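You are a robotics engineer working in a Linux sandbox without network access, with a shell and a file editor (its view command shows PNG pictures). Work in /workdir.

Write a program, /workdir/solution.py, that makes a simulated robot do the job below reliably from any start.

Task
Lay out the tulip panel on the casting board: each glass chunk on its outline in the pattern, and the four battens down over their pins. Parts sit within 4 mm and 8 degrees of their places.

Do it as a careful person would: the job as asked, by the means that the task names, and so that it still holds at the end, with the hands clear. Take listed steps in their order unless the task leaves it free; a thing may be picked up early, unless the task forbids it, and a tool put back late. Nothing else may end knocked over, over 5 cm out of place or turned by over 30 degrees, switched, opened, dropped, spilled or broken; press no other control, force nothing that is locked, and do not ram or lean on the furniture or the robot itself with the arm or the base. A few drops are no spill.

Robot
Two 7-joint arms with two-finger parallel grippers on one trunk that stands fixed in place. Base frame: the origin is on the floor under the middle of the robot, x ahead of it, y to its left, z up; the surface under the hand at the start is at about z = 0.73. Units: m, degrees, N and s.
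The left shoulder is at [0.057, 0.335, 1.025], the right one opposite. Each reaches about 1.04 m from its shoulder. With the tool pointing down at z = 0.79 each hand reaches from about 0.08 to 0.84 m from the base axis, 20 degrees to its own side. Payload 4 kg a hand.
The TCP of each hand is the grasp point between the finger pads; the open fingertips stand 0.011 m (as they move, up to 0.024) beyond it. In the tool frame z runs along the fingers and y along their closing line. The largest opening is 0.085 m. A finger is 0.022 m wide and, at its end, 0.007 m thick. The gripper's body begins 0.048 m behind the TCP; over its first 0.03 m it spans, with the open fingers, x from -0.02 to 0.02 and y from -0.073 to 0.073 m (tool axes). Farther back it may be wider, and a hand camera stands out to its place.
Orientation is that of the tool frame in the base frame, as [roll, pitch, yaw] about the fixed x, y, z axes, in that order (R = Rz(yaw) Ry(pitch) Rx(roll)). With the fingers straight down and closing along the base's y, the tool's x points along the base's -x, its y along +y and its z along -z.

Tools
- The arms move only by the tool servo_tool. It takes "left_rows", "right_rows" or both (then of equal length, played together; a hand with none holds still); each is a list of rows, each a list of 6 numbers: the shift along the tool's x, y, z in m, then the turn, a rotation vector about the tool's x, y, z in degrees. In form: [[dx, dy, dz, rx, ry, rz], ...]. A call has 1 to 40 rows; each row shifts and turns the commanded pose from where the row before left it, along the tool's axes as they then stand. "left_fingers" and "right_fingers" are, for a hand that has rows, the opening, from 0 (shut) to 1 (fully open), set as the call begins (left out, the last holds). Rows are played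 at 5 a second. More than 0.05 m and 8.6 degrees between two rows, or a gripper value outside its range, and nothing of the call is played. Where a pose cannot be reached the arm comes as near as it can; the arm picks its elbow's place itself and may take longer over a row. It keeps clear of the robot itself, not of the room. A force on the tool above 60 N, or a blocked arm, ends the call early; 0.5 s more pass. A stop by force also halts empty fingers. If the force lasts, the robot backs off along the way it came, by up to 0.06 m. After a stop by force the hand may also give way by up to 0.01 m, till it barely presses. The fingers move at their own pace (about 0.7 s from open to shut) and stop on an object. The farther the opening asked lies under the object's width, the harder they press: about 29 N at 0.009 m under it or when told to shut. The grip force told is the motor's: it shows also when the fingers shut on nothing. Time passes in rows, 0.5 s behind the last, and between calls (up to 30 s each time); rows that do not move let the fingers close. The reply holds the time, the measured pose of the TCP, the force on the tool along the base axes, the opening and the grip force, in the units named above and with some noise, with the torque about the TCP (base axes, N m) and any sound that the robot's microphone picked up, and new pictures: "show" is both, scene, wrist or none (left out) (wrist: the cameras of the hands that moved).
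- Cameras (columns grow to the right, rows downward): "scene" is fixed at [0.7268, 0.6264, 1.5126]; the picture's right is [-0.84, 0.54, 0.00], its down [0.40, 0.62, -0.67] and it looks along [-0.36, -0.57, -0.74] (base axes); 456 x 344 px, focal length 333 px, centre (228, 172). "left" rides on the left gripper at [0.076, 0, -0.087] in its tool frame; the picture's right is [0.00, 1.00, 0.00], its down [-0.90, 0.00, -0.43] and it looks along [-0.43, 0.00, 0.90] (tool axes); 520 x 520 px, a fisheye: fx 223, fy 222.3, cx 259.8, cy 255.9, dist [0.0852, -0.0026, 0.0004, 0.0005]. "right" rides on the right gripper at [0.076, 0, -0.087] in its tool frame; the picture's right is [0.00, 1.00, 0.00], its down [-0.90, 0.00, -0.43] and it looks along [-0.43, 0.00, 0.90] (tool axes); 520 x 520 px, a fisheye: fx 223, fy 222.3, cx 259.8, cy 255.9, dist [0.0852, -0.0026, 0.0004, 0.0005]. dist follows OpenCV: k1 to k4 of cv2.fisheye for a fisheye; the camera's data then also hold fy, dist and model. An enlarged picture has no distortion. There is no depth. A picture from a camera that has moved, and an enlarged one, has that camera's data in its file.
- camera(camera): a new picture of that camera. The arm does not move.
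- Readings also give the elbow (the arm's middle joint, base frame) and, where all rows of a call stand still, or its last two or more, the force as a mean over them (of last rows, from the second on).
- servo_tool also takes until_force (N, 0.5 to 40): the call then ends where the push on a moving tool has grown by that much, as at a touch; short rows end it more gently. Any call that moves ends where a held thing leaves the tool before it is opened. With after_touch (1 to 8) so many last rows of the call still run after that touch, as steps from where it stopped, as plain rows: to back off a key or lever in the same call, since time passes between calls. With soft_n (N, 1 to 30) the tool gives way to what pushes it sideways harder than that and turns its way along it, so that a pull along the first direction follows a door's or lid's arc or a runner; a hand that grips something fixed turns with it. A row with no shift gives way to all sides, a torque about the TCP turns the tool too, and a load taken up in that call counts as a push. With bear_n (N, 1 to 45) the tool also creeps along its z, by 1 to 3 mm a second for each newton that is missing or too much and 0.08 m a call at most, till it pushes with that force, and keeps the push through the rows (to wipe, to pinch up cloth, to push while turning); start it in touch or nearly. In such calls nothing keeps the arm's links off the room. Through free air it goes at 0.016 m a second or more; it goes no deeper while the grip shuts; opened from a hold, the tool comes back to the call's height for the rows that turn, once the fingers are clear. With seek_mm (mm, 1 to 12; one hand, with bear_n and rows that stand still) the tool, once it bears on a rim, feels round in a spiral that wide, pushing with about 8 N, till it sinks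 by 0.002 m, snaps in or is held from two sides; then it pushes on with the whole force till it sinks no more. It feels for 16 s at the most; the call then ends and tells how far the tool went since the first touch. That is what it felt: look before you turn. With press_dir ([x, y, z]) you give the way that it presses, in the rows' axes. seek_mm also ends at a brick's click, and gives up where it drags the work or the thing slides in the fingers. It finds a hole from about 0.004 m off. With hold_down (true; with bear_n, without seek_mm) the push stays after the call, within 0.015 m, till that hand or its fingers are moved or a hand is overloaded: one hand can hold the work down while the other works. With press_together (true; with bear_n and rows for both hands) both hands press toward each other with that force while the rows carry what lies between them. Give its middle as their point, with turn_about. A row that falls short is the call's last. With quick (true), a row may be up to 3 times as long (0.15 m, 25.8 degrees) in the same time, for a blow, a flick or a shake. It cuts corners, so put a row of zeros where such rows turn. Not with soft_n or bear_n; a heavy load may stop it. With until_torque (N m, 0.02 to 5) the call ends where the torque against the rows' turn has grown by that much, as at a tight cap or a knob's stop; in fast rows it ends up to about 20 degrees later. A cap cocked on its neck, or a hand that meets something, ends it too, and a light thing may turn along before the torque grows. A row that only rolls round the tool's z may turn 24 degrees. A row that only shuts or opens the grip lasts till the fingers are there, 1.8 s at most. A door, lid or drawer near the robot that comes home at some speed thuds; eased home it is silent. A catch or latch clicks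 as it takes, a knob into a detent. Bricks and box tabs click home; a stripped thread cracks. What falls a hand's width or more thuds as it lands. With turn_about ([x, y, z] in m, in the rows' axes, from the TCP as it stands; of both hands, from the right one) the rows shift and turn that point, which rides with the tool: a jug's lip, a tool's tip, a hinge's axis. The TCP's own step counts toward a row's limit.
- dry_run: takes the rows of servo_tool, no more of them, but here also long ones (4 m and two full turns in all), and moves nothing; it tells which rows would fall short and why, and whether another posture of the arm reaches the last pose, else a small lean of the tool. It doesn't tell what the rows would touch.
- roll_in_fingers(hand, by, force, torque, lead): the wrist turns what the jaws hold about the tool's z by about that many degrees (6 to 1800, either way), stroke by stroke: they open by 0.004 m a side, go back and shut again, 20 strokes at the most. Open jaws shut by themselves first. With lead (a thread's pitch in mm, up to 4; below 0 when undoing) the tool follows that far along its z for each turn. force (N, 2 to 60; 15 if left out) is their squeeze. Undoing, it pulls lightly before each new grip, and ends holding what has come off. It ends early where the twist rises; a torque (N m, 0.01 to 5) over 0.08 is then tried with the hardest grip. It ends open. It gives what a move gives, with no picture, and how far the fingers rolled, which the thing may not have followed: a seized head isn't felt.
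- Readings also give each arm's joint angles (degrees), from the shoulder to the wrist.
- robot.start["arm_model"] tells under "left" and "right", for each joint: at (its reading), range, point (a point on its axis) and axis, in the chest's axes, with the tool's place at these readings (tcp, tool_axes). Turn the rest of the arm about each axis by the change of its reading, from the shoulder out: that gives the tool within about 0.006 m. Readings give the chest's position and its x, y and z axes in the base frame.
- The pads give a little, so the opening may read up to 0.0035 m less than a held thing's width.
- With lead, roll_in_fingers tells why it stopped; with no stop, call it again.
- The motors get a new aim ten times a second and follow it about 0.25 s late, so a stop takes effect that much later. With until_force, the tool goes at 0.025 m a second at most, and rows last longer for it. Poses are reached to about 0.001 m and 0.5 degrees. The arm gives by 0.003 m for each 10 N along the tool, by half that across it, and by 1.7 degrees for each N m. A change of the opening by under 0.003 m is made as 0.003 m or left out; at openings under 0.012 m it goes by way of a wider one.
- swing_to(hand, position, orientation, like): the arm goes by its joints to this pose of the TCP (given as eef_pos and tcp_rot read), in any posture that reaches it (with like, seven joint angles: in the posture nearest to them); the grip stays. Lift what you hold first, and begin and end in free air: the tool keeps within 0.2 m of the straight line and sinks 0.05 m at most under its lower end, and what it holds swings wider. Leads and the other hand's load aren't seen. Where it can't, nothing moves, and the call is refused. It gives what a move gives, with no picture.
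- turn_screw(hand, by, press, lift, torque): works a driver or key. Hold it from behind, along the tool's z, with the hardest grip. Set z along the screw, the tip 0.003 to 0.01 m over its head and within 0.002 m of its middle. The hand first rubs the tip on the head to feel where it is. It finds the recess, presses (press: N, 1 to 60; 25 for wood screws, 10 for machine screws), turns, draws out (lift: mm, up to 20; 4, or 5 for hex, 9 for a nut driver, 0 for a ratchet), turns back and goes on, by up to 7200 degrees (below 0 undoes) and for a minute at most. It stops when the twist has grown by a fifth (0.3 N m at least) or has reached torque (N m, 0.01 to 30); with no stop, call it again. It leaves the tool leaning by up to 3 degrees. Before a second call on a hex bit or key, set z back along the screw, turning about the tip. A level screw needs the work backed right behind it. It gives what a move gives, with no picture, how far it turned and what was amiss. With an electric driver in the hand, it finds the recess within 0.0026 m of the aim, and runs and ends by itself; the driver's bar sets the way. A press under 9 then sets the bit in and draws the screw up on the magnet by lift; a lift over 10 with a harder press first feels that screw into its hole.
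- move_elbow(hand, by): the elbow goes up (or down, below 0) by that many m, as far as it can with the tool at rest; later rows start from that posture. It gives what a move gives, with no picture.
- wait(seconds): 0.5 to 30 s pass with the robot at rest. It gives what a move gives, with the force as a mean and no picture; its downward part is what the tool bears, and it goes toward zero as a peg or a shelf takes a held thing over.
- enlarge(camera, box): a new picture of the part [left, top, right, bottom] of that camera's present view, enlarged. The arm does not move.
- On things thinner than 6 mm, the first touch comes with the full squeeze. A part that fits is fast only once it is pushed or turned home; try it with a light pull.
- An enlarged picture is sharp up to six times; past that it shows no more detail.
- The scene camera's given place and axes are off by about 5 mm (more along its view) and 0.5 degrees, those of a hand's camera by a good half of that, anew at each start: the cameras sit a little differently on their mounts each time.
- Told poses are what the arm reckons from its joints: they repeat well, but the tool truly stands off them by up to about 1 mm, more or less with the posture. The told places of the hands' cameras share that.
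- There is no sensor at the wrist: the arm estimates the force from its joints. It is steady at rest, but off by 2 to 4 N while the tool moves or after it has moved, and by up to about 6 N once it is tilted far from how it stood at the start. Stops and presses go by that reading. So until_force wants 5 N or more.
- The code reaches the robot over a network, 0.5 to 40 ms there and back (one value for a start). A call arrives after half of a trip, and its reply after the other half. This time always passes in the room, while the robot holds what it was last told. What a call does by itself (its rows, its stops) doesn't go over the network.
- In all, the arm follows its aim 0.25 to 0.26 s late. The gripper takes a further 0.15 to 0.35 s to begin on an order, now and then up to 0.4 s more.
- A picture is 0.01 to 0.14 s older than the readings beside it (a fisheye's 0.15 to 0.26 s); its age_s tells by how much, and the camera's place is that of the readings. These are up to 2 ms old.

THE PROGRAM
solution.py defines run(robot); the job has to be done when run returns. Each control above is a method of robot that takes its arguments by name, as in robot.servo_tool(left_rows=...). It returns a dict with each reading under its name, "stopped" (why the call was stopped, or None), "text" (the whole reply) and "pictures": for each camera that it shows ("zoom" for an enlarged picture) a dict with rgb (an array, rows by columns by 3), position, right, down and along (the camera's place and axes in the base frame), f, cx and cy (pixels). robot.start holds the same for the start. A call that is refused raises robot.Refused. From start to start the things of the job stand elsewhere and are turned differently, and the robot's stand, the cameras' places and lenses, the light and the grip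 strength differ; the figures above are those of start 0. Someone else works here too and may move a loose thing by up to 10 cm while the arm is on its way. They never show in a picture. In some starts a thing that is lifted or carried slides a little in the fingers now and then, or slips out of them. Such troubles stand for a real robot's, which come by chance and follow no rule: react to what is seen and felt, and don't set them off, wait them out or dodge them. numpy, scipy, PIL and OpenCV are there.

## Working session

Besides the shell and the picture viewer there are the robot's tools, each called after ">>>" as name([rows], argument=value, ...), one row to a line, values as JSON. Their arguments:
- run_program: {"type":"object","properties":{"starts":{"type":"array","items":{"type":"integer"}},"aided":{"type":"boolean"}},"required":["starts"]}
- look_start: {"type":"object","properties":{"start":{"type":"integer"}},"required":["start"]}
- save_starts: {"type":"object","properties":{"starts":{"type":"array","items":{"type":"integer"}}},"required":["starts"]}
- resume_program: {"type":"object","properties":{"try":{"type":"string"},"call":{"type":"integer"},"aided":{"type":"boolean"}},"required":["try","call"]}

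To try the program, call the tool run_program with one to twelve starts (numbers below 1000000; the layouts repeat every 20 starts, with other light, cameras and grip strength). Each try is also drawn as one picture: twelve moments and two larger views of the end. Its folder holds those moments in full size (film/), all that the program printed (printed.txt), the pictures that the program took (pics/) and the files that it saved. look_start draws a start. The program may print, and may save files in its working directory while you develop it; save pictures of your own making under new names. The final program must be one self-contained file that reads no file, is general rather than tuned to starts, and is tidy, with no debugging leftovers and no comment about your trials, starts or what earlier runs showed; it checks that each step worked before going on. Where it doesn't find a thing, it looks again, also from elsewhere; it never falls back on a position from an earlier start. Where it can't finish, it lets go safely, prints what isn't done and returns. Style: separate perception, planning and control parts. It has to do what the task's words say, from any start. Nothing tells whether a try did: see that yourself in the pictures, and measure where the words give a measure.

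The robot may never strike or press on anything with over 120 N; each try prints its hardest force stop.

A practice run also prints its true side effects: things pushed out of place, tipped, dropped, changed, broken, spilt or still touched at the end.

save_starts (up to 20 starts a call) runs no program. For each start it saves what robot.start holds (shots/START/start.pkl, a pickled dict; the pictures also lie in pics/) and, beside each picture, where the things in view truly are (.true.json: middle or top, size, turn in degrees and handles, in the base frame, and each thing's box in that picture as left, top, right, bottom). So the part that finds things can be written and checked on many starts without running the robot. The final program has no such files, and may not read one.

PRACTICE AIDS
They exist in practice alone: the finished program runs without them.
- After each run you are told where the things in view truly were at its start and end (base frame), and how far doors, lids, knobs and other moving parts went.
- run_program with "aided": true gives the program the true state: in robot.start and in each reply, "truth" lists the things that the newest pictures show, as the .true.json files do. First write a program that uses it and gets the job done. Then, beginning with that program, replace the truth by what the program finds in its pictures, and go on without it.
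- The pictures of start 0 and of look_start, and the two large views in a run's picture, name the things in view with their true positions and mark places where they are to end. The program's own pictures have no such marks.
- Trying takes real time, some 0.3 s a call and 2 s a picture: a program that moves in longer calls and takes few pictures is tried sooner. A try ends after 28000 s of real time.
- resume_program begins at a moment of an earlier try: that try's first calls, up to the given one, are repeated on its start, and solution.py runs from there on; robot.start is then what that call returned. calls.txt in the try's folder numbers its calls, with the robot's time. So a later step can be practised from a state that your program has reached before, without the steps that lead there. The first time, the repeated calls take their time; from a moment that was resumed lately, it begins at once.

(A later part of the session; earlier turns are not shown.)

View /workdir/view/a.png

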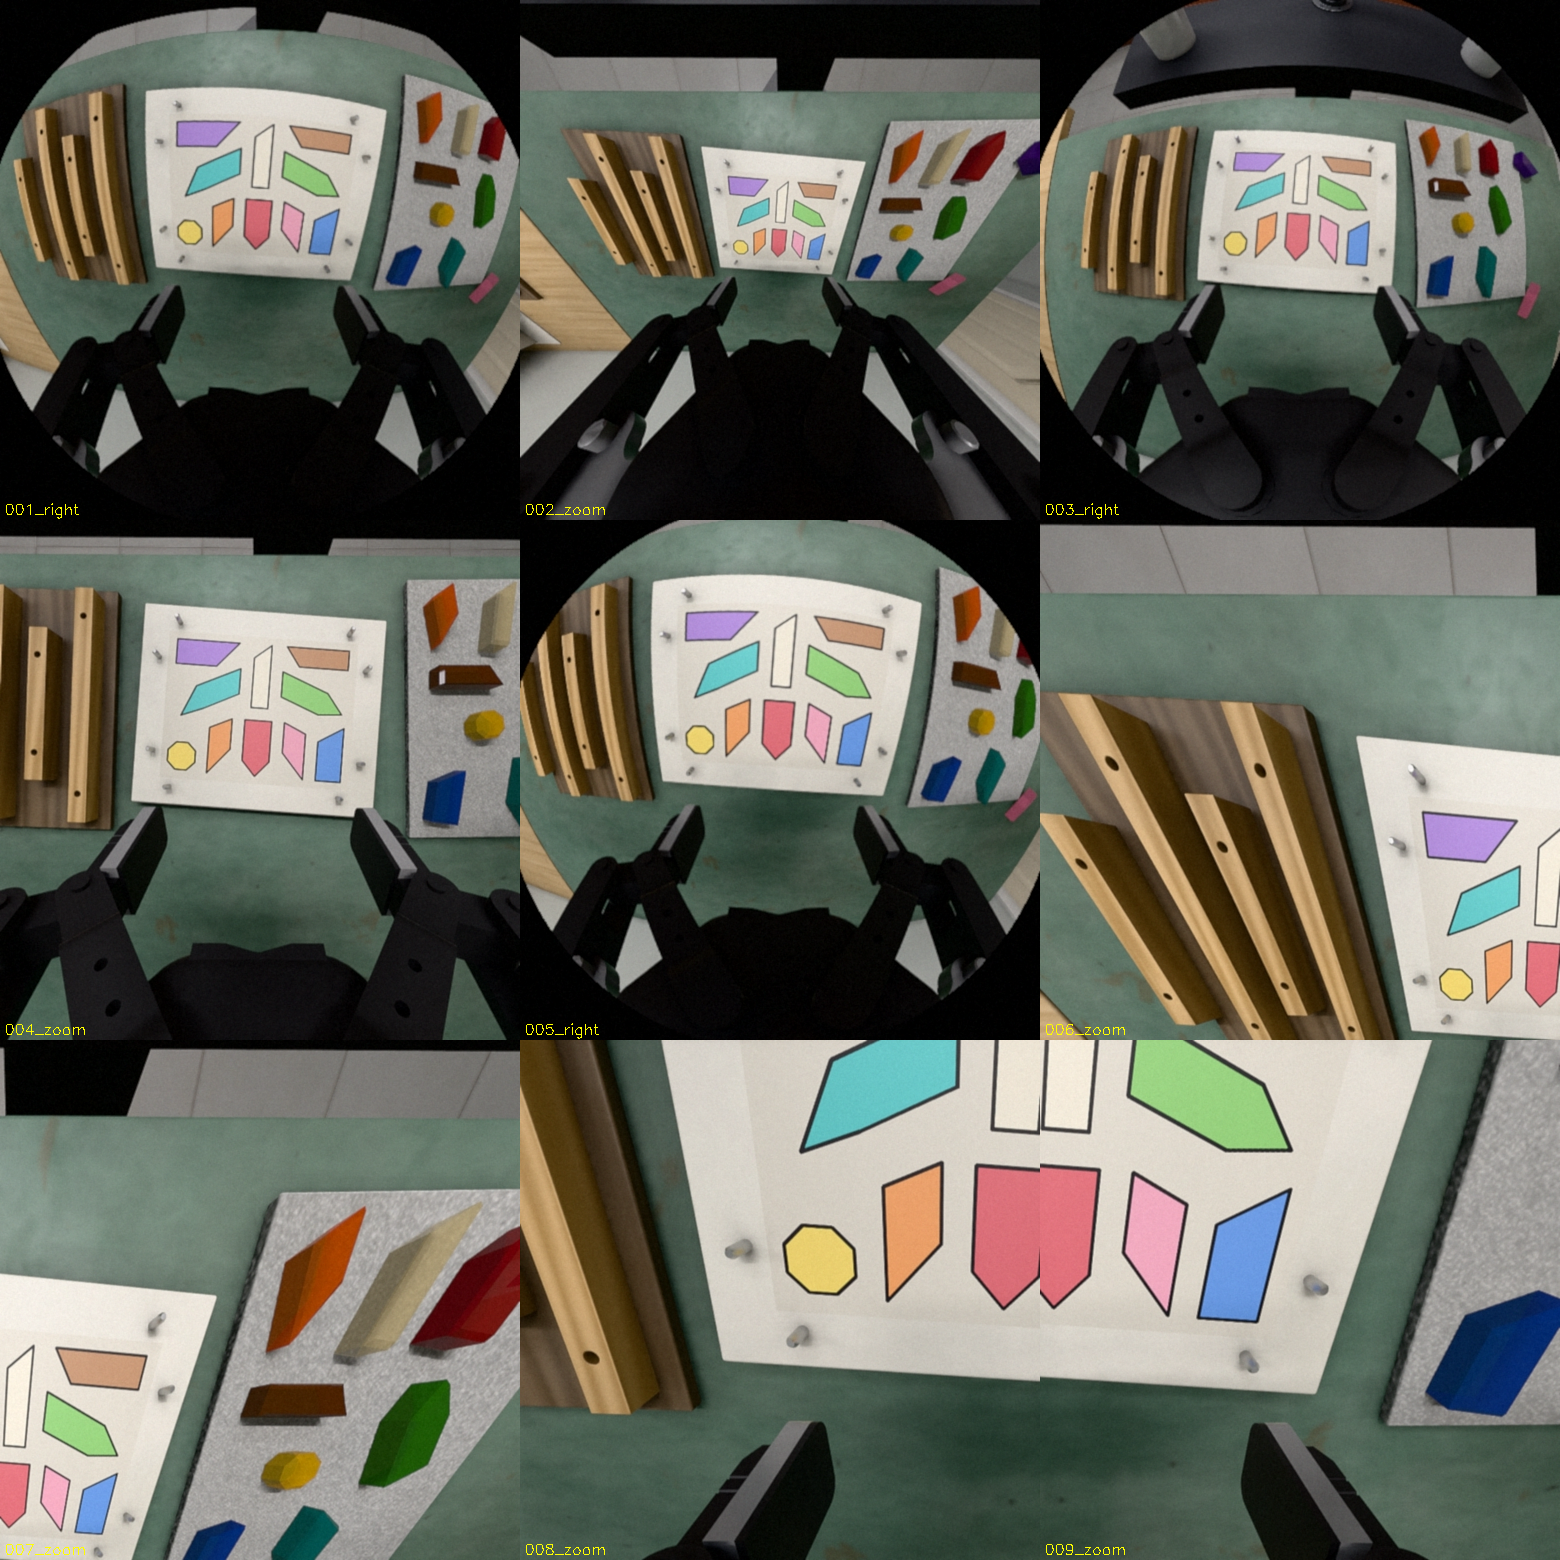

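View /workdir/view/b.png

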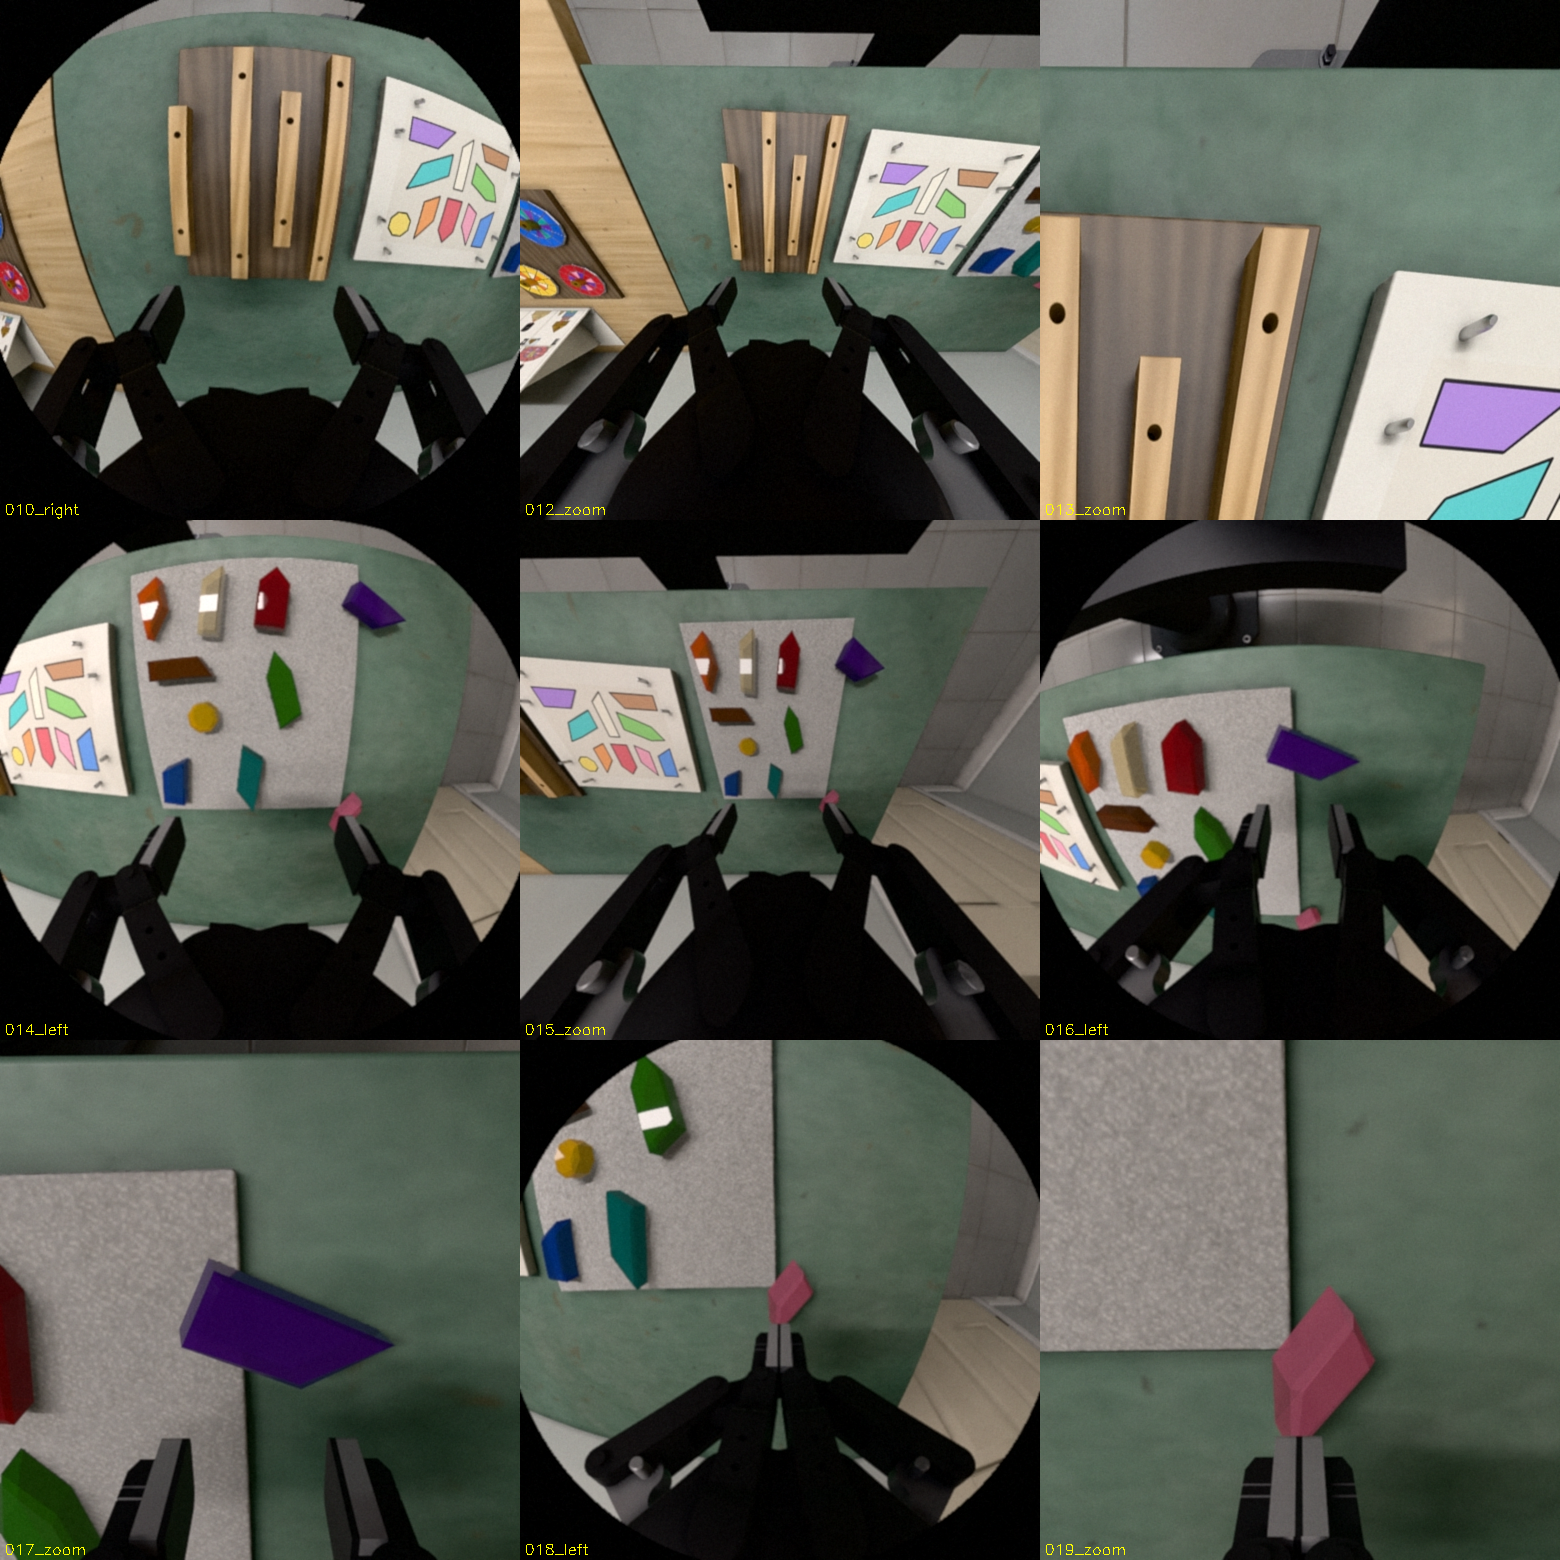

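```bash
cd /workdir && cat > dev/geo.py <<'E'
import numpy as np, cv2
from scipy.spatial.transform import Rotation as Rot
def axes(p): return np.array([p['right'],p['down'],p['along']],float).T
def project(p,X,pos=None,A=None):
    pos=np.array(p['position']) if pos is None else pos; A=axes(p) if A is None else A
    c=(np.asarray(X,float)-pos)@A
    if p.get('model')=='fisheye':
        r=np.hypot(c[...,0],c[...,1]); th=np.arctan2(r,c[...,2]); k=p['dist']; t2=th*th
        d=th*(1+t2*(k[0]+t2*(k[1]+t2*(k[2]+t2*k[3]))))/np.maximum(r,1e-12)
        return np.stack([p['f']*c[...,0]*d+p['cx'],p['fy']*c[...,1]*d+p['cy']],-1)
    return np.stack([p['f']*c[...,0]/c[...,2]+p['cx'],p['f']*c[...,1]/c[...,2]+p['cy']],-1)
def rays(p,uv,A=None):
    A=axes(p) if A is None else A
    uv=np.asarray(uv,float)
    x=(uv[...,0]-p['cx'])/p['f']; y=(uv[...,1]-p['cy'])/p.get('fy',p['f'])
    if p.get('model')=='fisheye':
        d=np.hypot(x,y); th=d.copy(); k=p['dist']
        for _ in range(12):
            t2=th*th; th=d/(1+t2*(k[0]+t2*(k[1]+t2*(k[2]+t2*k[3]))))
        s=np.sin(th)/np.maximum(d,1e-12); c=np.stack([x*s,y*s,np.cos(th)],-1)
    else:
        c=np.stack([x,y,np.ones_like(x)],-1); c/=np.linalg.norm(c,axis=-1,keepdims=True)
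    return c@A.T
def ortho(p,z,c,yaw,w,h,res):
    u,v=np.meshgrid((np.arange(w)-(w-1)/2)*res,-(np.arange(h)-(h-1)/2)*res)
    a=np.radians(yaw)
    X=np.stack([c[0]+u*np.cos(a)-v*np.sin(a),c[1]+u*np.sin(a)+v*np.cos(a),np.full_like(u,z)],-1)
    m=project(p,X).astype(np.float32)
    return cv2.remap(p['rgb'],m[...,0],m[...,1],cv2.INTER_CUBIC)
E
cat > solution.py <<'E'
import numpy as np, pickle, os, sys, time
sys.path.insert(0,'/workdir/dev')
from geo import *
LOG=[]
def pose(r,h):
    return np.array(r[h+'_eef_pos']), Rot.from_euler('xyz',r[h+'_tcp_rot'],degrees=True)
def down(yaw,pitch=0):
    return Rot.from_euler('z',yaw,degrees=True)*Rot.from_euler('xyz',[180,0,180],degrees=True)*Rot.from_euler('y',pitch,degrees=True)
def run(robot):
    cmd={h:pose(robot.start,h) for h in ('left','right')}
    last={}
    def keep(tag,r):
        LOG.append((tag,r)); return r
    def move(h,p,R,tag='move',**kw):
        p0,R0=cmd[h]; p=np.array(p,float)
        rv=(R0.inv()*R).as_rotvec()
        n=int(max(1,np.ceil(np.linalg.norm(p-p0)/0.045),np.ceil(np.degrees(np.linalg.norm(rv))/8)))
        rows=[]
        for i in range(n):
            Ri=R0*Rot.from_rotvec(rv*i/n)
            rows.append(list(Ri.inv().apply((p-p0)/n))+list(np.degrees(rv/n)))
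        rows+= [[0]*6]*2
        r=robot.servo_tool(**{h+'_rows':rows},**kw)
        cmd[h]=(p,R)
        pm,Rm=pose(r,h)
        print('move',h,p.round(3),'err mm',np.round((pm-p)*1000,1),'deg',np.round((Rm*R.inv()).as_rotvec(degrees=True),2),r['stopped'],r['time'],r[h+'_joint angles'],r[h+'_ft_force'])
        if h in r['pictures']: last[h]=r['pictures'][h]
        return keep(tag,r)
    def zoom(h,X,half,tag='zoom'):
        u,v=project(last[h],X)
        return keep(tag,robot.enlarge(camera=h,box=[int(u-half),int(v-half),int(u+half),int(v+half)]))
    keep('start',robot.start)
    B=np.array([0.429,-0.07,0.746])
    def over(h,X,yaw,pitch,dist,tag):
        R=down(yaw,pitch)
        cam=X-R.apply([-0.43,0,0.9])*dist
        return move(h,cam-R.apply([0.076,0,-0.087]),R,tag=tag,show='wrist')
    move('left',[0.45,0.35,1.0],down(0))
    for yaw,pitch,dist in [(0,25.5,0.26),(0,0,0.26),(60,10,0.26),(120,10,0.26),(170,10,0.26),(90,0,0.2),(-40,0,0.22)]:
        over('right',B,yaw,pitch,dist,'board')
        zoom('right',B,135,'boardzoom')
    # close views of the four quarters, from straight above
    a=np.radians(-94); M=np.array([[np.cos(a),-np.sin(a),0],[np.sin(a),np.cos(a),0],[0,0,1]])
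    for q in [(-1,-1),(-1,1),(1,1),(1,-1)]:
        X=B+M@np.array([q[0]*0.065,q[1]*0.055,0])
        over('right',X,0,25.5,0.2,'board'); zoom('right',X,88,'boardzoom')
    X=B+M@np.array([0.12,-0.07,0.01])
    over('right',X,0,-20,0.2,'board'); zoom('right',X,40,'pinzoom')
    X=np.array([0.425,-0.321,0.764])
    over('right',X,0,25.5,0.2,'batten'); zoom('right',X,110,'battenzoom'); zoom('right',X+[0.055,0,0],40,'battenzoom')
    move('right',[0.45,-0.35,1.0],down(0))
    for X in ([0.317,0.274,0.751],[0.317,0.18,0.751],[0.42,0.19,0.751],[0.416,0.28,0.751],[0.527,0.2,0.751]):
        X=np.array(X)
        over('left',X,0,10,0.17,'chunk'); zoom('left',X,85,'chunkzoom')
    move('left',[0.45,0.35,1.0],down(0))
    for yaw,pitch,dist in [(0,25.5,0.26),(0,0,0.26),(60,10,0.26),(120,10,0.26),(170,10,0.26),(90,0,0.2),(-40,0,0.22)]:
        over('left',B,yaw,pitch,dist,'board')
        zoom('left',B,135,'boardzoom')
    for f in (1.0,0.75,0.5,0.35,0.25,0.0):
        r=move('left',cmd['left'][0],cmd['left'][1],tag='fing',left_fingers=f)
        r=move('left',cmd['left'][0],cmd['left'][1],tag='fing',show='wrist'); print(f,r['left_grip_width'])
        keep('fingzoom',robot.enlarge(camera='left',box=[140,200,380,440]))
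    pickle.dump(LOG,open('log.pkl','wb'))
E
```

```text
(no output)
```

>>> run_program(starts=[0])

```text
start 0: the program crashed; ended at 30 s after 27 calls; force stops 0; side effects: none; picture: runs/004_start0/film.png
truly, at the start (base frame, m): casting board middle [0.429, -0.07, 0.747], turned -94.0 degrees; long batten middle [0.427, -0.271, 0.752], turned 178.0 degrees; long batten middle [0.424, -0.371, 0.752], turned 178.0 degrees; short batten middle [0.425, -0.321, 0.752], turned 178.0 degrees; short batten middle [0.436, -0.44, 0.752], turned -3.0 degrees; red glass chunk middle [0.317, 0.274, 0.751], turned 83.0 degrees; pink glass chunk middle [0.587, 0.384, 0.746], turned -127.0 degrees; orange glass chunk middle [0.318, 0.145, 0.751], turned -79.0 degrees; cream glass chunk middle [0.317, 0.21, 0.751], turned -96.0 degrees; green glass chunk middle [0.416, 0.28, 0.751], turned 37.0 degrees; teal glass chunk middle [0.527, 0.245, 0.751], turned -34.0 degrees; yellow glass chunk middle [0.446, 0.195, 0.751], turned -83.0 degrees; blue glass chunk middle [0.528, 0.148, 0.751], turned -98.0 degrees; brown glass chunk middle [0.389, 0.174, 0.751], turned 90.0 degrees; purple glass chunk middle [0.321, 0.39, 0.748], turned -116.0 degrees; felt board middle [0.422, 0.243, 0.735], turned -89.0 degrees
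truly, at the end (base frame, m): casting board middle [0.429, -0.07, 0.747], turned -94.0 degrees; long batten middle [0.427, -0.271, 0.752], turned 178.0 degrees; long batten middle [0.424, -0.371, 0.752], turned 178.0 degrees; short batten middle [0.425, -0.321, 0.752], turned 178.0 degrees; short batten middle [0.436, -0.44, 0.752], turned -3.0 degrees; red glass chunk middle [0.317, 0.274, 0.751], turned 83.0 degrees; pink glass chunk middle [0.587, 0.384, 0.746], turned -127.0 degrees; orange glass chunk middle [0.318, 0.145, 0.751], turned -79.0 degrees; cream glass chunk middle [0.317, 0.21, 0.751], turned -96.0 degrees; green glass chunk middle [0.416, 0.28, 0.751], turned 37.0 degrees; teal glass chunk middle [0.527, 0.245, 0.751], turned -34.0 degrees; yellow glass chunk middle [0.446, 0.195, 0.751], turned -83.0 degrees; blue glass chunk middle [0.528, 0.148, 0.751], turned -98.0 degrees; brown glass chunk middle [0.389, 0.174, 0.751], turned 90.0 degrees; purple glass chunk middle [0.321, 0.39, 0.748], turned -116.0 degrees; felt board middle [0.422, 0.243, 0.735], turned -89.0 degrees
3  -0.09 -24.68] None 9.8 [3.4, 80.4, -108.4, 92.9, 78.2, 117.5, 175.4] [-0.8, 0.0, 1.1]
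move right [ 0.439 -0.072  0.897] err mm [-11.   -6.9   0. ] deg [  0.37  -0.09 -74.35] None 10.6 [3.4, 80.4, -108.4, 93.3, 78.3, 117.3, 175.5] [-0.2, -0.1, 1.0]
move right [ 0.429 -0.08   0.839] err mm [-12.4   8.5  -0.8] deg [  0.32  -0.11 -74.4 ] None 13.8 [-6.1, 72.1, -90.8, 103.4, 72.7, 86.5, 98.7] [0.7, 0.0, 3.0]
move right [ 0.415 -0.058  0.857] err mm [19.8  6.1  0.5] deg [  0.28  -0.27 -74.3 ] None 18.2 [-2.0, 57.0, -73.1, 97.1, 57.9, 71.9, -19.1] [0.6, 0.1, 1.5]
move right [ 0.41  -0.001  0.834] err mm [ 78.2 -31.    0.6] deg [  0.18  -0.41 -74.27] None 20.4 [-17.7, 77.0, -87.6, 93.9, 63.8, 65.0, 33.5] [-0.8, 0.2, 1.1]
move right [ 0.519 -0.009  0.834] err mm [  -9.9 -131.3    0.7] deg [  0.39  -0.29 -74.31] None 21.9 [-31.0, 78.6, -89.9, 95.0, 61.2, 70.0, 45.2] [0.0, 1.6, 0.3]
move right [ 0.51  -0.139  0.834] err mm [-127.8  -27.7   -0.9] deg [  0.32  -0.38 -74.31] None 23.5 [-40.7, 75.2, -91.9, 120.3, 64.0, 61.5, 30.3] [-0.1, 0.6, 0.2]
move right [ 0.401 -0.131  0.834] err mm [-40.6  73.   -0.3] deg [  0.32  -0.38 -74.31] None 25.1 [-23.0, 71.1, -87.8, 119.3, 68.9, 54.1, 13.6] [-1.0, 0.6, 0.5]
move right [ 0.31  -0.185  0.84 ] err mm [-25.8 199.3  -1.2] deg [ 3.70e-01 -1.00e-02 -7.46e+01] None 27.2 [30.9, 59.7, -67.4, 94.8, 56.8, 87.7, -7.4] [-0.7, 0.9, 1.8]
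move right [ 0.456 -0.321  0.852] err mm [-247.8  188.4   -2.7] deg [ -4.6   -6.75 -74.23] None 29.7 [-25.2, 44.9, -87.6, 145.1, 64.0, 35.5, -5.4] [-0.1, 0.3, 1.7]
Traceback (most recent call last):
  File "solution.py", line 50, in run
    over('right',X,0,25.5,0.2,'batten'); zoom('right',X,110,'battenzoom'); zoom('right',X+[0.055,0,0],40,'battenzoom')
                                         ~~~~^^^^^^^^^^^^^^^^^^^^^^^^^^^^
  File "solution.py", line 31, in zoom
    return keep(tag,robot.enlarge(camera=h,box=[int(u-half),int(v-half),int(u+half),int(v+half)]))
                    ~~~~~~~~~~~~~^^^^^^^^^^^^^^^^^^^^^^^^^^^^^^^^^^^^^^^^^^^^^^^^^^^^^^^^^^^^^^^^
Refused: 553 is not a number from 0 to 520
```

```bash
cd /workdir && head -12 runs/004_start0/printed.txt | cut -c1-250
```

```text
move left [0.45 0.35 1.  ] err mm [ 0.5  0.1 -0.2] deg [ 0.1 -0.  -0.1] None 1.8 [-47.1, 25.8, -63.3, 97.8, 24.3, 71.6, 158.3] [0.8, -0.7, -0.2]
move right [ 0.46  -0.07   0.894] err mm [ 0.1 -0.2  0.6] deg [0.18 0.2  0.11] None 3.5 [11.1, 51.6, -31.8, 67.2, 9.3, 87.6, 141.2] [-0.1, -0.3, 0.7]
move right [ 0.393 -0.07   0.893] err mm [0.  0.2 0.8] deg [ 0.3 -0.   0. ] None 5.3 [16.2, 29.0, -30.6, 103.7, 18.1, 52.0, 125.1] [0.1, 0.8, 0.3]
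move right [ 0.424 -0.078  0.897] err mm [ 0.1 -0.8  0.4] deg [ 0.15  0.26 -0.05] None 7.9 [8.3, 43.3, -49.9, 89.3, 34.1, 74.4, 174.1] [-0.4, 0.2, 1.7]
move right [ 0.434 -0.078  0.897] err mm [-5.6 -0.8 -0.1] deg [  0.03  -0.09 -24.68] None 9.8 [3.4, 80.4, -108.4, 92.9, 78.2, 117.5, 175.4] [-0.8, 0.0, 1.1]
move right [ 0.439 -0.072  0.897] err mm [-11.   -6.9   0. ] deg [  0.37  -0.09 -74.35] None 10.6 [3.4, 80.4, -108.4, 93.3, 78.3, 117.3, 175.5] [-0.2, -0.1, 1.0]
move right [ 0.429 -0.08   0.839] err mm [-12.4   8.5  -0.8] deg [  0.32  -0.11 -74.4 ] None 13.8 [-6.1, 72.1, -90.8, 103.4, 72.7, 86.5, 98.7] [0.7, 0.0, 3.0]
move right [ 0.415 -0.058  0.857] err mm [19.8  6.1  0.5] deg [  0.28  -0.27 -74.3 ] None 18.2 [-2.0, 57.0, -73.1, 97.1, 57.9, 71.9, -19.1] [0.6, 0.1, 1.5]
move right [ 0.41  -0.001  0.834] err mm [ 78.2 -31.    0.6] deg [  0.18  -0.41 -74.27] None 20.4 [-17.7, 77.0, -87.6, 93.9, 63.8, 65.0, 33.5] [-0.8, 0.2, 1.1]
move right [ 0.519 -0.009  0.834] err mm [  -9.9 -131.3    0.7] deg [  0.39  -0.29 -74.31] None 21.9 [-31.0, 78.6, -89.9, 95.0, 61.2, 70.0, 45.2] [0.0, 1.6, 0.3]
move right [ 0.51  -0.139  0.834] err mm [-127.8  -27.7   -0.9] deg [  0.32  -0.38 -74.31] None 23.5 [-40.7, 75.2, -91.9, 120.3, 64.0, 61.5, 30.3] [-0.1, 0.6, 0.2]
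move right [ 0.401 -0.131  0.834] err mm [-40.6  73.   -0.3] deg [  0.32  -0.38 -74.31] None 25.1 [-23.0, 71.1, -87.8, 119.3, 68.9, 54.1, 13.6] [-1.0, 0.6, 0.5]
```

```bash
cd /workdir && cat > dev/ex.py <<'E'
import numpy as np, pickle, os, sys, time
from geo import *
def pose(r,h):
    return np.array(r[h+'_eef_pos']), Rot.from_euler('xyz',r[h+'_tcp_rot'],degrees=True)
def down(yaw,pitch=0,roll=0):
    return Rot.from_euler('z',yaw,degrees=True)*Rot.from_euler('xyz',[180,0,180],degrees=True)*Rot.from_euler('y',pitch,degrees=True)*Rot.from_euler('x',roll,degrees=True)
class Ex:
    def __init__(s,robot):
        s.robot=robot; s.LOG=[('start',robot.start)]; s.cmd={h:pose(robot.start,h) for h in ('left','right')}; s.last={}; s.r=robot.start
    def keep(s,tag,r):
        s.LOG.append((tag,r)); return r
    def move(s,h,p,R,tag='move',hold=0,step=0.045,**kw):
        p0,R0=s.cmd[h]; p=np.array(p,float)
        rv=(R0.inv()*R).as_rotvec()
        n=int(max(1,np.ceil(np.linalg.norm(p-p0)/step),np.ceil(np.degrees(np.linalg.norm(rv))/8)))
        rows=[]
        for i in range(n):
            Ri=R0*Rot.from_rotvec(rv*i/n)
            rows.append(list(Ri.inv().apply((p-p0)/n))+list(np.degrees(rv/n)))
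        rows+= [[0]*6]*hold
        r=s.robot.servo_tool(**{h+'_rows':rows},**kw)
        s.cmd[h]=(p,R); s.r=r
        pm,Rm=pose(r,h)
        if r['stopped'] or np.linalg.norm(pm-p)>0.004 or (Rm*R.inv()).magnitude()>0.03: s.cmd[h]=(pm,Rm); print('RESYNC',r['text'][:300])
        print(tag,h,p.round(4),'err mm',np.round((pm-p)*1000,1),'deg',np.round((Rm*R.inv()).as_rotvec(degrees=True),2),r['stopped'],r['time'],r[h+'_joint angles'],r[h+'_ft_force'],r[h+'_grip_width'])
        if h in r['pictures']: s.last[h]=r['pictures'][h]
        return s.keep(tag,r)
    def zoom(s,h,X,half,tag='zoom'):
        u,v=np.clip(project(s.last[h],X),half,520-half)
        return s.keep(tag,s.robot.enlarge(camera=h,box=[int(u-half),int(v-half),int(u+half),int(v+half)]))
    def over(s,h,X,yaw,pitch,dist,tag):
        R=down(yaw,pitch)
        cam=X-R.apply([-0.43,0,0.9])*dist
        return s.move(h,cam-R.apply([0.076,0,-0.087]),R,tag=tag,show='wrist',hold=1)
    def save(s): pickle.dump(s.LOG,open('log.pkl','wb'))
E
cat > solution.py <<'E'
import sys
sys.path.insert(0,'/workdir/dev')
from ex import *
def run(robot):
  e=Ex(robot); move,over,zoom=e.move,e.over,e.zoom
  try:
    B=np.array([0.429,-0.07,0.746])
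    move('left',[0.45,0.35,1.0],down(0))
    V=[(0,25.5,0.26),(0,0,0.26),(-60,10,0.26),(-120,10,0.26),(-180,10,0.26),(-250,10,0.26),(-180,0,0.2),(-90,0,0.2),(-40,0,0.22)]
    for yaw,pitch,dist in V:
        over('right',B,yaw,pitch,dist,'board')
        zoom('right',B,135,'boardzoom')
    a=np.radians(-94); M=np.array([[np.cos(a),-np.sin(a),0],[np.sin(a),np.cos(a),0],[0,0,1]])
    for q in [(-1,-1),(-1,1),(1,1),(1,-1)]:
        X=B+M@np.array([q[0]*0.065,q[1]*0.055,0])
        over('right',X,0,25.5,0.2,'board'); zoom('right',X,88,'boardzoom')
    X=B+M@np.array([0.12,-0.07,0.01])
    over('right',X,0,-20,0.17,'board'); zoom('right',X,45,'pinzoom')
    X=np.array([0.425,-0.321,0.764])
    over('right',X,0,25.5,0.2,'batten'); zoom('right',X,110,'battenzoom'); zoom('right',X+[0.055,0,0],40,'battenzoom')
    # small corrections
    p=np.array([0.45,-0.2,0.85]); R=down(-30)
    move('right',p,R)
    for i in range(4):
        pm,Rm=pose(e.r,'right'); pc,Rc=e.cmd['right']
        move('right',pc+(p-pm),R*Rm.inv()*Rc,tag='corr')
        pm,Rm=pose(e.r,'right'); print('   off',((pm-p)*1000).round(1),(Rm*R.inv()).as_rotvec(degrees=True).round(2))
    for i in range(4):
        pc,Rc=e.cmd['right']; move('right',pc-[0,0,0.008],Rc,tag='down',step=0.004)
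        pm,Rm=pose(e.r,'right'); print('   off',((pm-p)*1000).round(1),(Rm*R.inv()).as_rotvec(degrees=True).round(2))
    move('right',[0.45,-0.35,1.0],down(0))
    for X in ([0.317,0.274,0.751],[0.317,0.18,0.751],[0.42,0.19,0.751],[0.416,0.28,0.751],[0.527,0.2,0.751]):
        X=np.array(X)
        over('left',X,0,10,0.17,'chunk'); zoom('left',X,70,'chunkzoom')
    move('left',[0.45,0.35,1.0],down(0))
    for yaw,pitch,dist in V:
        over('left',B,yaw,pitch,dist,'board')
        zoom('left',B,135,'boardzoom')
    for f in (1.0,0.75,0.5,0.35,0.25,0.0):
        r=move('left',*e.cmd['left'],tag='fing',left_fingers=f,hold=3,show='wrist'); print(f,r['left_grip_width'])
        e.keep('fingzoom',robot.enlarge(camera='left',box=[150,220,370,440]))
  finally: e.save()
E
```

```text
(no output)
```

>>> run_program(starts=[0], aided=true)

```text
start 0: the program ran to its end; ended at 81 s after 83 calls; force stops 0; side effects: none; picture: runs/005_start0/film.png
truly, at the start (base frame, m): casting board middle [0.429, -0.07, 0.747], turned -94.0 degrees; long batten middle [0.427, -0.271, 0.752], turned 178.0 degrees; long batten middle [0.424, -0.371, 0.752], turned 178.0 degrees; short batten middle [0.425, -0.321, 0.752], turned 178.0 degrees; short batten middle [0.436, -0.44, 0.752], turned -3.0 degrees; red glass chunk middle [0.317, 0.274, 0.751], turned 83.0 degrees; pink glass chunk middle [0.587, 0.384, 0.746], turned -127.0 degrees; orange glass chunk middle [0.318, 0.145, 0.751], turned -79.0 degrees; cream glass chunk middle [0.317, 0.21, 0.751], turned -96.0 degrees; green glass chunk middle [0.416, 0.28, 0.751], turned 37.0 degrees; teal glass chunk middle [0.527, 0.245, 0.751], turned -34.0 degrees; yellow glass chunk middle [0.446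, 0.195, 0.751], turned -83.0 degrees; blue glass chunk middle [0.528, 0.148, 0.751], turned -98.0 degrees; brown glass chunk middle [0.389, 0.174, 0.751], turned 90.0 degrees; purple glass chunk middle [0.321, 0.39, 0.748], turned -116.0 degrees; felt board middle [0.422, 0.243, 0.735], turned -89.0 degrees
truly, at the end (base frame, m): casting board middle [0.429, -0.07, 0.747], turned -94.0 degrees; long batten middle [0.427, -0.271, 0.752], turned 178.0 degrees; long batten middle [0.424, -0.371, 0.752], turned 178.0 degrees; short batten middle [0.425, -0.321, 0.752], turned 178.0 degrees; short batten middle [0.436, -0.44, 0.752], turned -3.0 degrees; red glass chunk middle [0.317, 0.274, 0.751], turned 83.0 degrees; pink glass chunk middle [0.587, 0.384, 0.746], turned -127.0 degrees; orange glass chunk middle [0.318, 0.145, 0.751], turned -79.0 degrees; cream glass chunk middle [0.317, 0.21, 0.751], turned -96.0 degrees; green glass chunk middle [0.416, 0.28, 0.751], turned 37.0 degrees; teal glass chunk middle [0.527, 0.245, 0.751], turned -34.0 degrees; yellow glass chunk middle [0.446, 0.195, 0.751], turned -83.0 degrees; blue glass chunk middle [0.528, 0.148, 0.751], turned -98.0 degrees; brown glass chunk middle [0.389, 0.174, 0.751], turned 90.0 degrees; purple glass chunk middle [0.321, 0.39, 0.748], turned -116.0 degrees; batten board middle [0.424, -0.346, 0.735], turned -92.0 degrees
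184, 1.1]
left 
board left [ 0.4387 -0.07    0.897 ] err mm [-11.9   9.6  -0.5] deg [-0.31  0.   90.57] None 66.0 [22.5, 80.5, -105.3, 69.6, 85.5, 117.4, 175.2] [1.9, -1.3, 0.3] 0.0853
RESYNC time: 66.8
left_eef_pos: [0.4255, -0.0609, 0.8964]
left_tcp_rot: [179.8, -9.8, 90.1]
left_ft_force: [2.2, -0.9, 0.0]
left_torque: [0.25, 0.43, 0.03]
left_grip_width: 0.0853
left_gripper_force: 0.2
left_joint angles: [22.6, 80.5, -105.3, 69.7, 85.4, 117.3, 175.4]
left_elbow: [0.4469, 0.1831, 1.1009]

board left [ 0.4323 -0.0791  0.897 ] err mm [-6.8 18.2 -0.6] deg [ -0.32   0.23 160.07] None 66.8 [22.6, 80.5, -105.3, 69.7, 85.4, 117.3, 175.4] [2.2, -0.9, 0.0] 0.0853
RESYNC time: 67.5
left_eef_pos: [0.4248, -0.0604, 0.8954]
left_tcp_rot: [179.4, -9.5, 89.7]
left_ft_force: [1.3, -0.9, 0.3]
left_torque: [0.23, 0.37, 0.04]
left_grip_width: 0.0853
left_gripper_force: 0.1
left_joint angles: [22.3, 80.5, -105.3, 70.8, 85.6, 117.0, 175.2]
left_elbow: [0.448, 0.1851, 1.1]
left
board left [ 0.439 -0.07   0.839] err mm [-14.2   9.6  56.4] deg [ 6.96 -7.94 89.43] None 67.5 [22.3, 80.5, -105.3, 70.8, 85.6, 117.0, 175.2] [1.3, -0.9, 0.3] 0.0853
board left [ 0.429 -0.06   0.839] err mm [0.1 0.7 0.8] deg [ 0.3  0.2 -0.1] None 68.7 [13.3, 80.9, -97.2, 82.0, 81.7, 98.7, 173.5] [1.4, -0.9, 0.1] 0.0853
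board left [ 0.4148 -0.058   0.857 ] err mm [-0.2  0.4  0.6] deg [ 0.15 -0.13 -0.1 ] None 70.9 [13.0, 76.8, -94.9, 84.0, 77.4, 96.3, 121.8] [2.0, -0.2, -0.6] 0.0853
fing left [ 0.4148 -0.058   0.857 ] err mm [-0.2  0.3  0.6] deg [ 0.08 -0.06 -0.2 ] None 72.2 [13.0, 76.8, -95.0, 84.0, 77.4, 96.3, 121.9] [1.9, -0.1, -0.6] 0.0853
1.0 0.0853
fing left [ 0.4148 -0.058   0.857 ] err mm [-0.2  0.3  0.6] deg [ 0.08 -0.06 -0.2 ] None 74.0 [13.0, 76.8, -95.0, 84.0, 77.4, 96.3, 121.9] [1.9, -0.1, -0.4] 0.0645
0.75 0.0645
fing left [ 0.4148 -0.058   0.857 ] err mm [-0.2  0.3  0.6] deg [ 0.08 -0.06 -0.2 ] None 75.8 [13.0, 76.8, -95.0, 84.0, 77.4, 96.3, 121.9] [1.8, -0.1, -0.5] 0.0424
0.5 0.0424
fing left [ 0.4148 -0.058   0.857 ] err mm [-0.2  0.3  0.6] deg [ 0.08 -0.06 -0.2 ] None 77.5 [13.0, 76.8, -95.0, 84.0, 77.4, 96.3, 121.9] [1.8, 0.0, -0.6] 0.0292
0.35 0.0292
fing left [ 0.4148 -0.058   0.857 ] err mm [-0.2  0.3  0.6] deg [ 0.08 -0.06 -0.2 ] None 79.3 [13.0, 76.8, -95.0, 84.0, 77.4, 96.3, 121.9] [1.7, 0.0, -0.6] 0.0213
0.25 0.0213
fing left [ 0.4148 -0.058   0.857 ] err mm [-0.2  0.3  0.6] deg [ 0.08 -0.06 -0.2 ] None 81.1 [13.0, 76.8, -95.0, 84.0, 77.4, 96.3, 121.9] [1.9, 0.0, -0.6] 0.0
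0.0 0.0
```

```bash
cd /workdir && grep -E "^(board|corr|down|move|batten|chunk|   off)" runs/005_start0/printed.txt | cut -c1-200; python3 - <<'E'
import pickle,cv2,numpy as np
L=pickle.load(open('/workdir/runs/005_start0/log.pkl','rb'))
ims=[r['pictures']['zoom']['rgb'] for t,r in L if t in('pinzoom','battenzoom','chunkzoom')]+[[r['pictures']['zoom']['rgb'] for t,r in L if t=='fingzoom'][3]]
cv2.imwrite('/workdir/view/a.png',np.vstack([np.hstack(ims[i:i+3]) for i in (0,3,6)])[...,::-1])
E
```

```text
move left [0.45 0.35 1.  ] err mm [ 0.5 -0.2  0.6] deg [ 0.1 -0.1 -0.1] None 2.2 [-47.0, 25.7, -63.3, 97.7, 24.3, 71.7, 158.3] [0.8, -0.6, 0.0] 0.0853
board right [ 0.46   -0.07    0.8941] err mm [-0.5  0.1 -0.2] deg [-0.18  0.2   0.09] None 3.7 [11.3, 51.7, -31.6, 67.2, 9.4, 87.6, 141.0] [-0.2, 0.3, 1.6] 0.0853
board right [ 0.3932 -0.07    0.893 ] err mm [-0.1 -0.2  0.4] deg [ 0.2  0.3 -0.1] None 5.3 [16.2, 29.3, -30.6, 103.4, 17.9, 52.4, 125.2] [0.1, 0.1, 0.3] 0.0853
board right [ 0.4241 -0.0616  0.897 ] err mm [0.6 0.1 0.6] deg [ 0.22  0.01 -0.02] None 7.7 [16.4, 30.1, -18.9, 98.7, -1.1, 51.9, 87.8] [-0.8, 0.7, 1.6] 0.0853
board right [ 0.4339 -0.0616  0.897 ] err mm [-0.2  0.5  0.1] deg [0.01 0.22 0.13] None 10.1 [31.3, 24.6, -1.4, 106.2, -6.5, 40.6, 32.2] [-1.1, -0.6, 1.9] 0.0853
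board right [ 0.4387 -0.07    0.897 ] err mm [ 0.1 -0.2  0.2] deg [ 0.  -0.1 -0. ] None 12.5 [55.1, 25.7, 23.0, 106.3, -6.1, 41.6, -30.5] [0.4, 0.6, 1.4] 0.0853
board right [ 0.4323 -0.0791  0.897 ] err mm [0.3 0.4 0.3] deg [ 0.03 -0.09 -0.08] None 15.1 [68.8, 35.3, 44.5, 97.3, -16.5, 58.7, -90.9] [0.1, 1.2, 1.3] 0.0853
board right [ 0.439 -0.07   0.839] err mm [-0.6 -0.2  0.8] deg [0.1 0.  0.1] None 17.7 [45.0, 34.7, 16.0, 101.3, -12.8, 45.8, -22.6] [0.8, 1.1, 1.2] 0.0853
board right [ 0.429 -0.06   0.839] err mm [-0.2  0.   0.1] deg [-0.1 -0.1 -0.1] None 21.0 [30.8, 34.6, -7.9, 101.1, 6.7, 44.7, 47.8] [-0.6, 0.6, 0.7] 0.0853
board right [ 0.4148 -0.058   0.857 ] err mm [ 0.  -0.2  0.6] deg [-0.13 -0.15  0.1 ] None 23.2 [22.0, 33.8, -22.9, 101.7, 17.2, 47.9, 87.0] [0.4, 0.1, 0.8] 0.0853
board right [ 0.4097 -0.0013  0.8342] err mm [ 0.3 -0.1  0.4] deg [-0.   0.2  0. ] None 25.2 [15.4, 57.3, -39.1, 72.7, 14.6, 77.6, 129.5] [-0.6, 0.2, -0.8] 0.0853
board right [ 0.5194 -0.009   0.8342] err mm [ 0.3 -0.8  0.5] deg [ 0.   0.2 -0.1] None 26.6 [17.3, 67.8, -36.6, 44.1, 17.5, 95.0, 138.7] [-0.2, 1.4, 0.6] 0.0853
board right [ 0.5103 -0.1387  0.8342] err mm [-0.4 -0.5  0.7] deg [ 0.09  0.1  -0.14] None 28.0 [1.9, 59.9, -37.2, 64.8, 19.2, 86.4, 145.0] [-0.6, 0.9, 2.1] 0.0853
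board right [ 0.4006 -0.131   0.8342] err mm [-0.6 -0.7  0.6] deg [ 0.   0.1 -0.1] None 29.4 [0.3, 50.0, -38.9, 90.0, 15.8, 71.1, 138.1] [-0.3, 1.0, 1.5] 0.0853
board right [ 0.331  -0.1848  0.819 ] err mm [-0.4 -0.1  0.7] deg [-0.09  0.   -0.13] None 33.0 [-4.0, 39.0, -64.7, 144.9, 91.5, 49.9, 45.1] [1.8, 0.3, 0.7] 0.0853
batten right [ 0.456  -0.321   0.8522] err mm [-0.4  0.   0.5] deg [ 0.   0.1 -0.3] None 35.6 [-32.5, 66.4, -73.0, 85.1, 46.1, 94.7, 135.2] [-0.8, 0.0, 1.8] 0.0853
move right [ 0.45 -0.2   0.85] err mm [-0.5 -0.4 -0.2] deg [-0.14 -0.04 -0.2 ] None 37.2 [-21.1, 46.6, -63.9, 108.2, 49.8, 58.8, 84.9] [0.1, 0.9, 1.1] 0.0853
corr right [ 0.4505 -0.1996  0.8502] err mm [-0.2 -0.2  0.2] deg [-0.05 -0.09 -0.3 ] None 38.0 [-21.3, 46.6, -64.0, 108.1, 49.8, 58.8, 85.1] [0.4, -0.5, 0.4] 0.0853
   off [0.3 0.2 0.4] [ 0.09 -0.05 -0.1 ]
corr right [ 0.4502 -0.1998  0.8498] err mm [-0.5 -0.8  0.3] deg [ 0.04 -0.14  0.1 ] None 38.7 [-21.5, 46.6, -64.2, 108.3, 49.9, 58.8, 85.6] [0.4, 0.9, 1.5] 0.0853
   off [-0.3 -0.6  0.1] [ 0.09 -0.05  0.4 ]
corr right [ 0.4505 -0.1992  0.8497] err mm [-0.1 -0.4  0.5] deg [ 0.12 -0.19  0.  ] None 39.4 [-21.2, 46.6, -64.0, 108.1, 49.7, 58.8, 85.2] [-0.4, 0.3, 1.3] 0.0853
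   off [0.4 0.4 0.2] [ 0.09 -0.05 -0.1 ]
corr right [ 0.4501 -0.1996  0.8495] err mm [ 0.3 -0.1  0.7] deg [-0.22  0.01 -0.1 ] None 40.1 [-20.8, 46.7, -63.8, 107.7, 49.6, 59.4, 85.2] [-0.5, 0.0, 0.6] 0.0853
   off [0.4 0.3 0.2] [-0.35  0.2  -0.1 ]
down right [ 0.4501 -0.1996  0.8415] err mm [-0.4 -0.4  0.1] deg [-0.17  0.1  -0.1 ] None 41.3 [-20.4, 47.4, -62.9, 108.3, 50.5, 58.4, 84.5] [-0.5, 0.2, 1.3] 0.0853
   off [-0.3  0.  -8.4] [-0.3   0.29 -0.1 ]
down right [ 0.4501 -0.1996  0.8335] err mm [-0.  -0.2  0. ] deg [-0.17  0.1  -0.1 ] None 42.4 [-19.9, 48.1, -62.0, 108.7, 51.5, 57.4, 83.8] [0.7, 0.9, 1.9] 0.0853
   off [  0.1   0.2 -16.5] [-0.3   0.29 -0.1 ]
down right [ 0.4501 -0.1996  0.8255] err mm [-0.2 -0.5  0.2] deg [-0.22  0.01 -0.1 ] None 43.5 [-19.4, 48.7, -61.1, 109.2, 52.4, 56.4, 83.2] [0.6, 1.5, 2.9] 0.0853
   off [ -0.1  -0.1 -24.3] [-0.35  0.2  -0.1 ]
down right [ 0.4501 -0.1996  0.8175] err mm [-0.4  0.  -0.2] deg [-0.22  0.01 -0.1 ] None 44.6 [-18.8, 49.3, -60.2, 109.7, 53.4, 55.3, 82.3] [-0.8, -0.5, 0.7] 0.0853
   off [ -0.3   0.4 -32.7] [-0.35  0.2  -0.1 ]
move right [ 0.45 -0.35  1.  ] err mm [-0.7 -0.6 -0.2] deg [ 0.2 -0.1  0. ] None 46.4 [-53.5, 42.1, -88.8, 97.9, 42.4, 83.2, 139.1] [0.1, 1.1, 0.8] 0.0853
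chunk left [0.3313 0.274  0.8155] err mm [-0.  -0.2 -0.1] deg [0.1  0.1  0.08] None 49.1 [-25.8, 37.4, -49.8, 125.3, 35.6, 44.8, 130.9] [2.9, 0.1, 0.6] 0.0853
chunk left [0.3313 0.18   0.8155] err mm [ 0.3 -0.4 -0.3] deg [0.1  0.1  0.08] None 50.4 [-9.4, 39.7, -49.2, 120.2, 33.4, 45.9, 118.8] [1.4, 1.7, -0.4] 0.0853
chunk left [0.4343 0.19   0.8155] err mm [ 0.5  0.  -0.6] deg [-0.   0.2  0.2] None 51.8 [-11.7, 47.3, -47.8, 102.5, 34.3, 57.1, 129.0] [2.0, -0.9, 0.9] 0.0853
chunk left [0.4303 0.28   0.8155] err mm [-0.4 -0.2  0.4] deg [-0.   0.1  0.1] None 53.2 [-24.5, 45.2, -48.4, 107.4, 36.0, 55.9, 138.0] [2.3, -0.5, 0.5] 0.0853
chunk left [0.5413 0.2    0.8155] err mm [-0.1 -0.4 -0.2] deg [0.1  0.2  0.08] None 54.7 [-9.9, 55.7, -46.1, 80.7, 35.1, 69.2, 139.0] [1.3, -0.7, 0.2] 0.0853
move left [0.45 0.35 1.  ] err mm [-0.4 -0.3  0.4] deg [-0.   0.  -0.1] None 56.5 [-46.7, 25.2, -62.2, 97.8, 23.4, 71.4, 159.0] [2.1, -1.0, 0.6] 0.0853
board left [ 0.46   -0.07    0.8941] err mm [-0.6 -0.1 -0.4] deg [0.09 0.   0.06] None 59.4 [23.5, 65.5, -47.7, 42.7, 22.1, 98.9, 125.7] [1.2, -0.1, -0.7] 0.0853
board left [ 0.3932 -0.07    0.893 ] err mm [-0.1  0.   0.4] deg [-0.1  0.2 -0.4] None 61.0 [25.6, 44.5, -44.4, 82.9, 32.3, 65.9, 105.3] [2.6, 0.0, -0.1] 0.0853
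board left [ 0.4241 -0.0616  0.897 ] err mm [-0.2 -0.2 -0.6] deg [0.03 0.36 0.05] None 63.3 [25.0, 56.3, -55.1, 66.1, 41.3, 87.6, 165.2] [0.5, 0.1, 1.3] 0.0853
board left [ 0.4339 -0.0616  0.897 ] err mm [-6.2  0.8 -0.9] deg [-0.22 -0.05 30.58] None 65.2 [22.6, 80.6, -105.4, 69.3, 85.6, 117.4, 175.4] [1.6, -1.0, 0.0] 0.0853
board left [ 0.4387 -0.07    0.897 ] err mm [-11.9   9.6  -0.5] deg [-0.31  0.   90.57] None 66.0 [22.5, 80.5, -105.3, 69.6, 85.5, 117.4, 175.2] [1.9, -1.3, 0.3] 0.0853
board left [ 0.4323 -0.0791  0.897 ] err mm [-6.8 18.2 -0.6] deg [ -0.32   0.23 160.07] None 66.8 [22.6, 80.5, -105.3, 69.7, 85.4, 117.3, 175.4] [2.2, -0.9, 0.0] 0.0853
board left [ 0.439 -0.07   0.839] err mm [-14.2   9.6  56.4] deg [ 6.96 -7.94 89.43] None 67.5 [22.3, 80.5, -105.3, 70.8, 85.6, 117.0, 175.2] [1.3, -0.9, 0.3] 0.0853
board left [ 0.429 -0.06   0.839] err mm [0.1 0.7 0.8] deg [ 0.3  0.2 -0.1] None 68.7 [13.3, 80.9, -97.2, 82.0, 81.7, 98.7, 173.5] [1.4, -0.9, 0.1] 0.0853
board left [ 0.4148 -0.058   0.857 ] err mm [-0.2  0.4  0.6] deg [ 0.15 -0.13 -0.1 ] None 70.9 [13.0, 76.8, -94.9, 84.0, 77.4, 96.3, 121.8] [2.0, -0.2, -0.6] 0.0853
```

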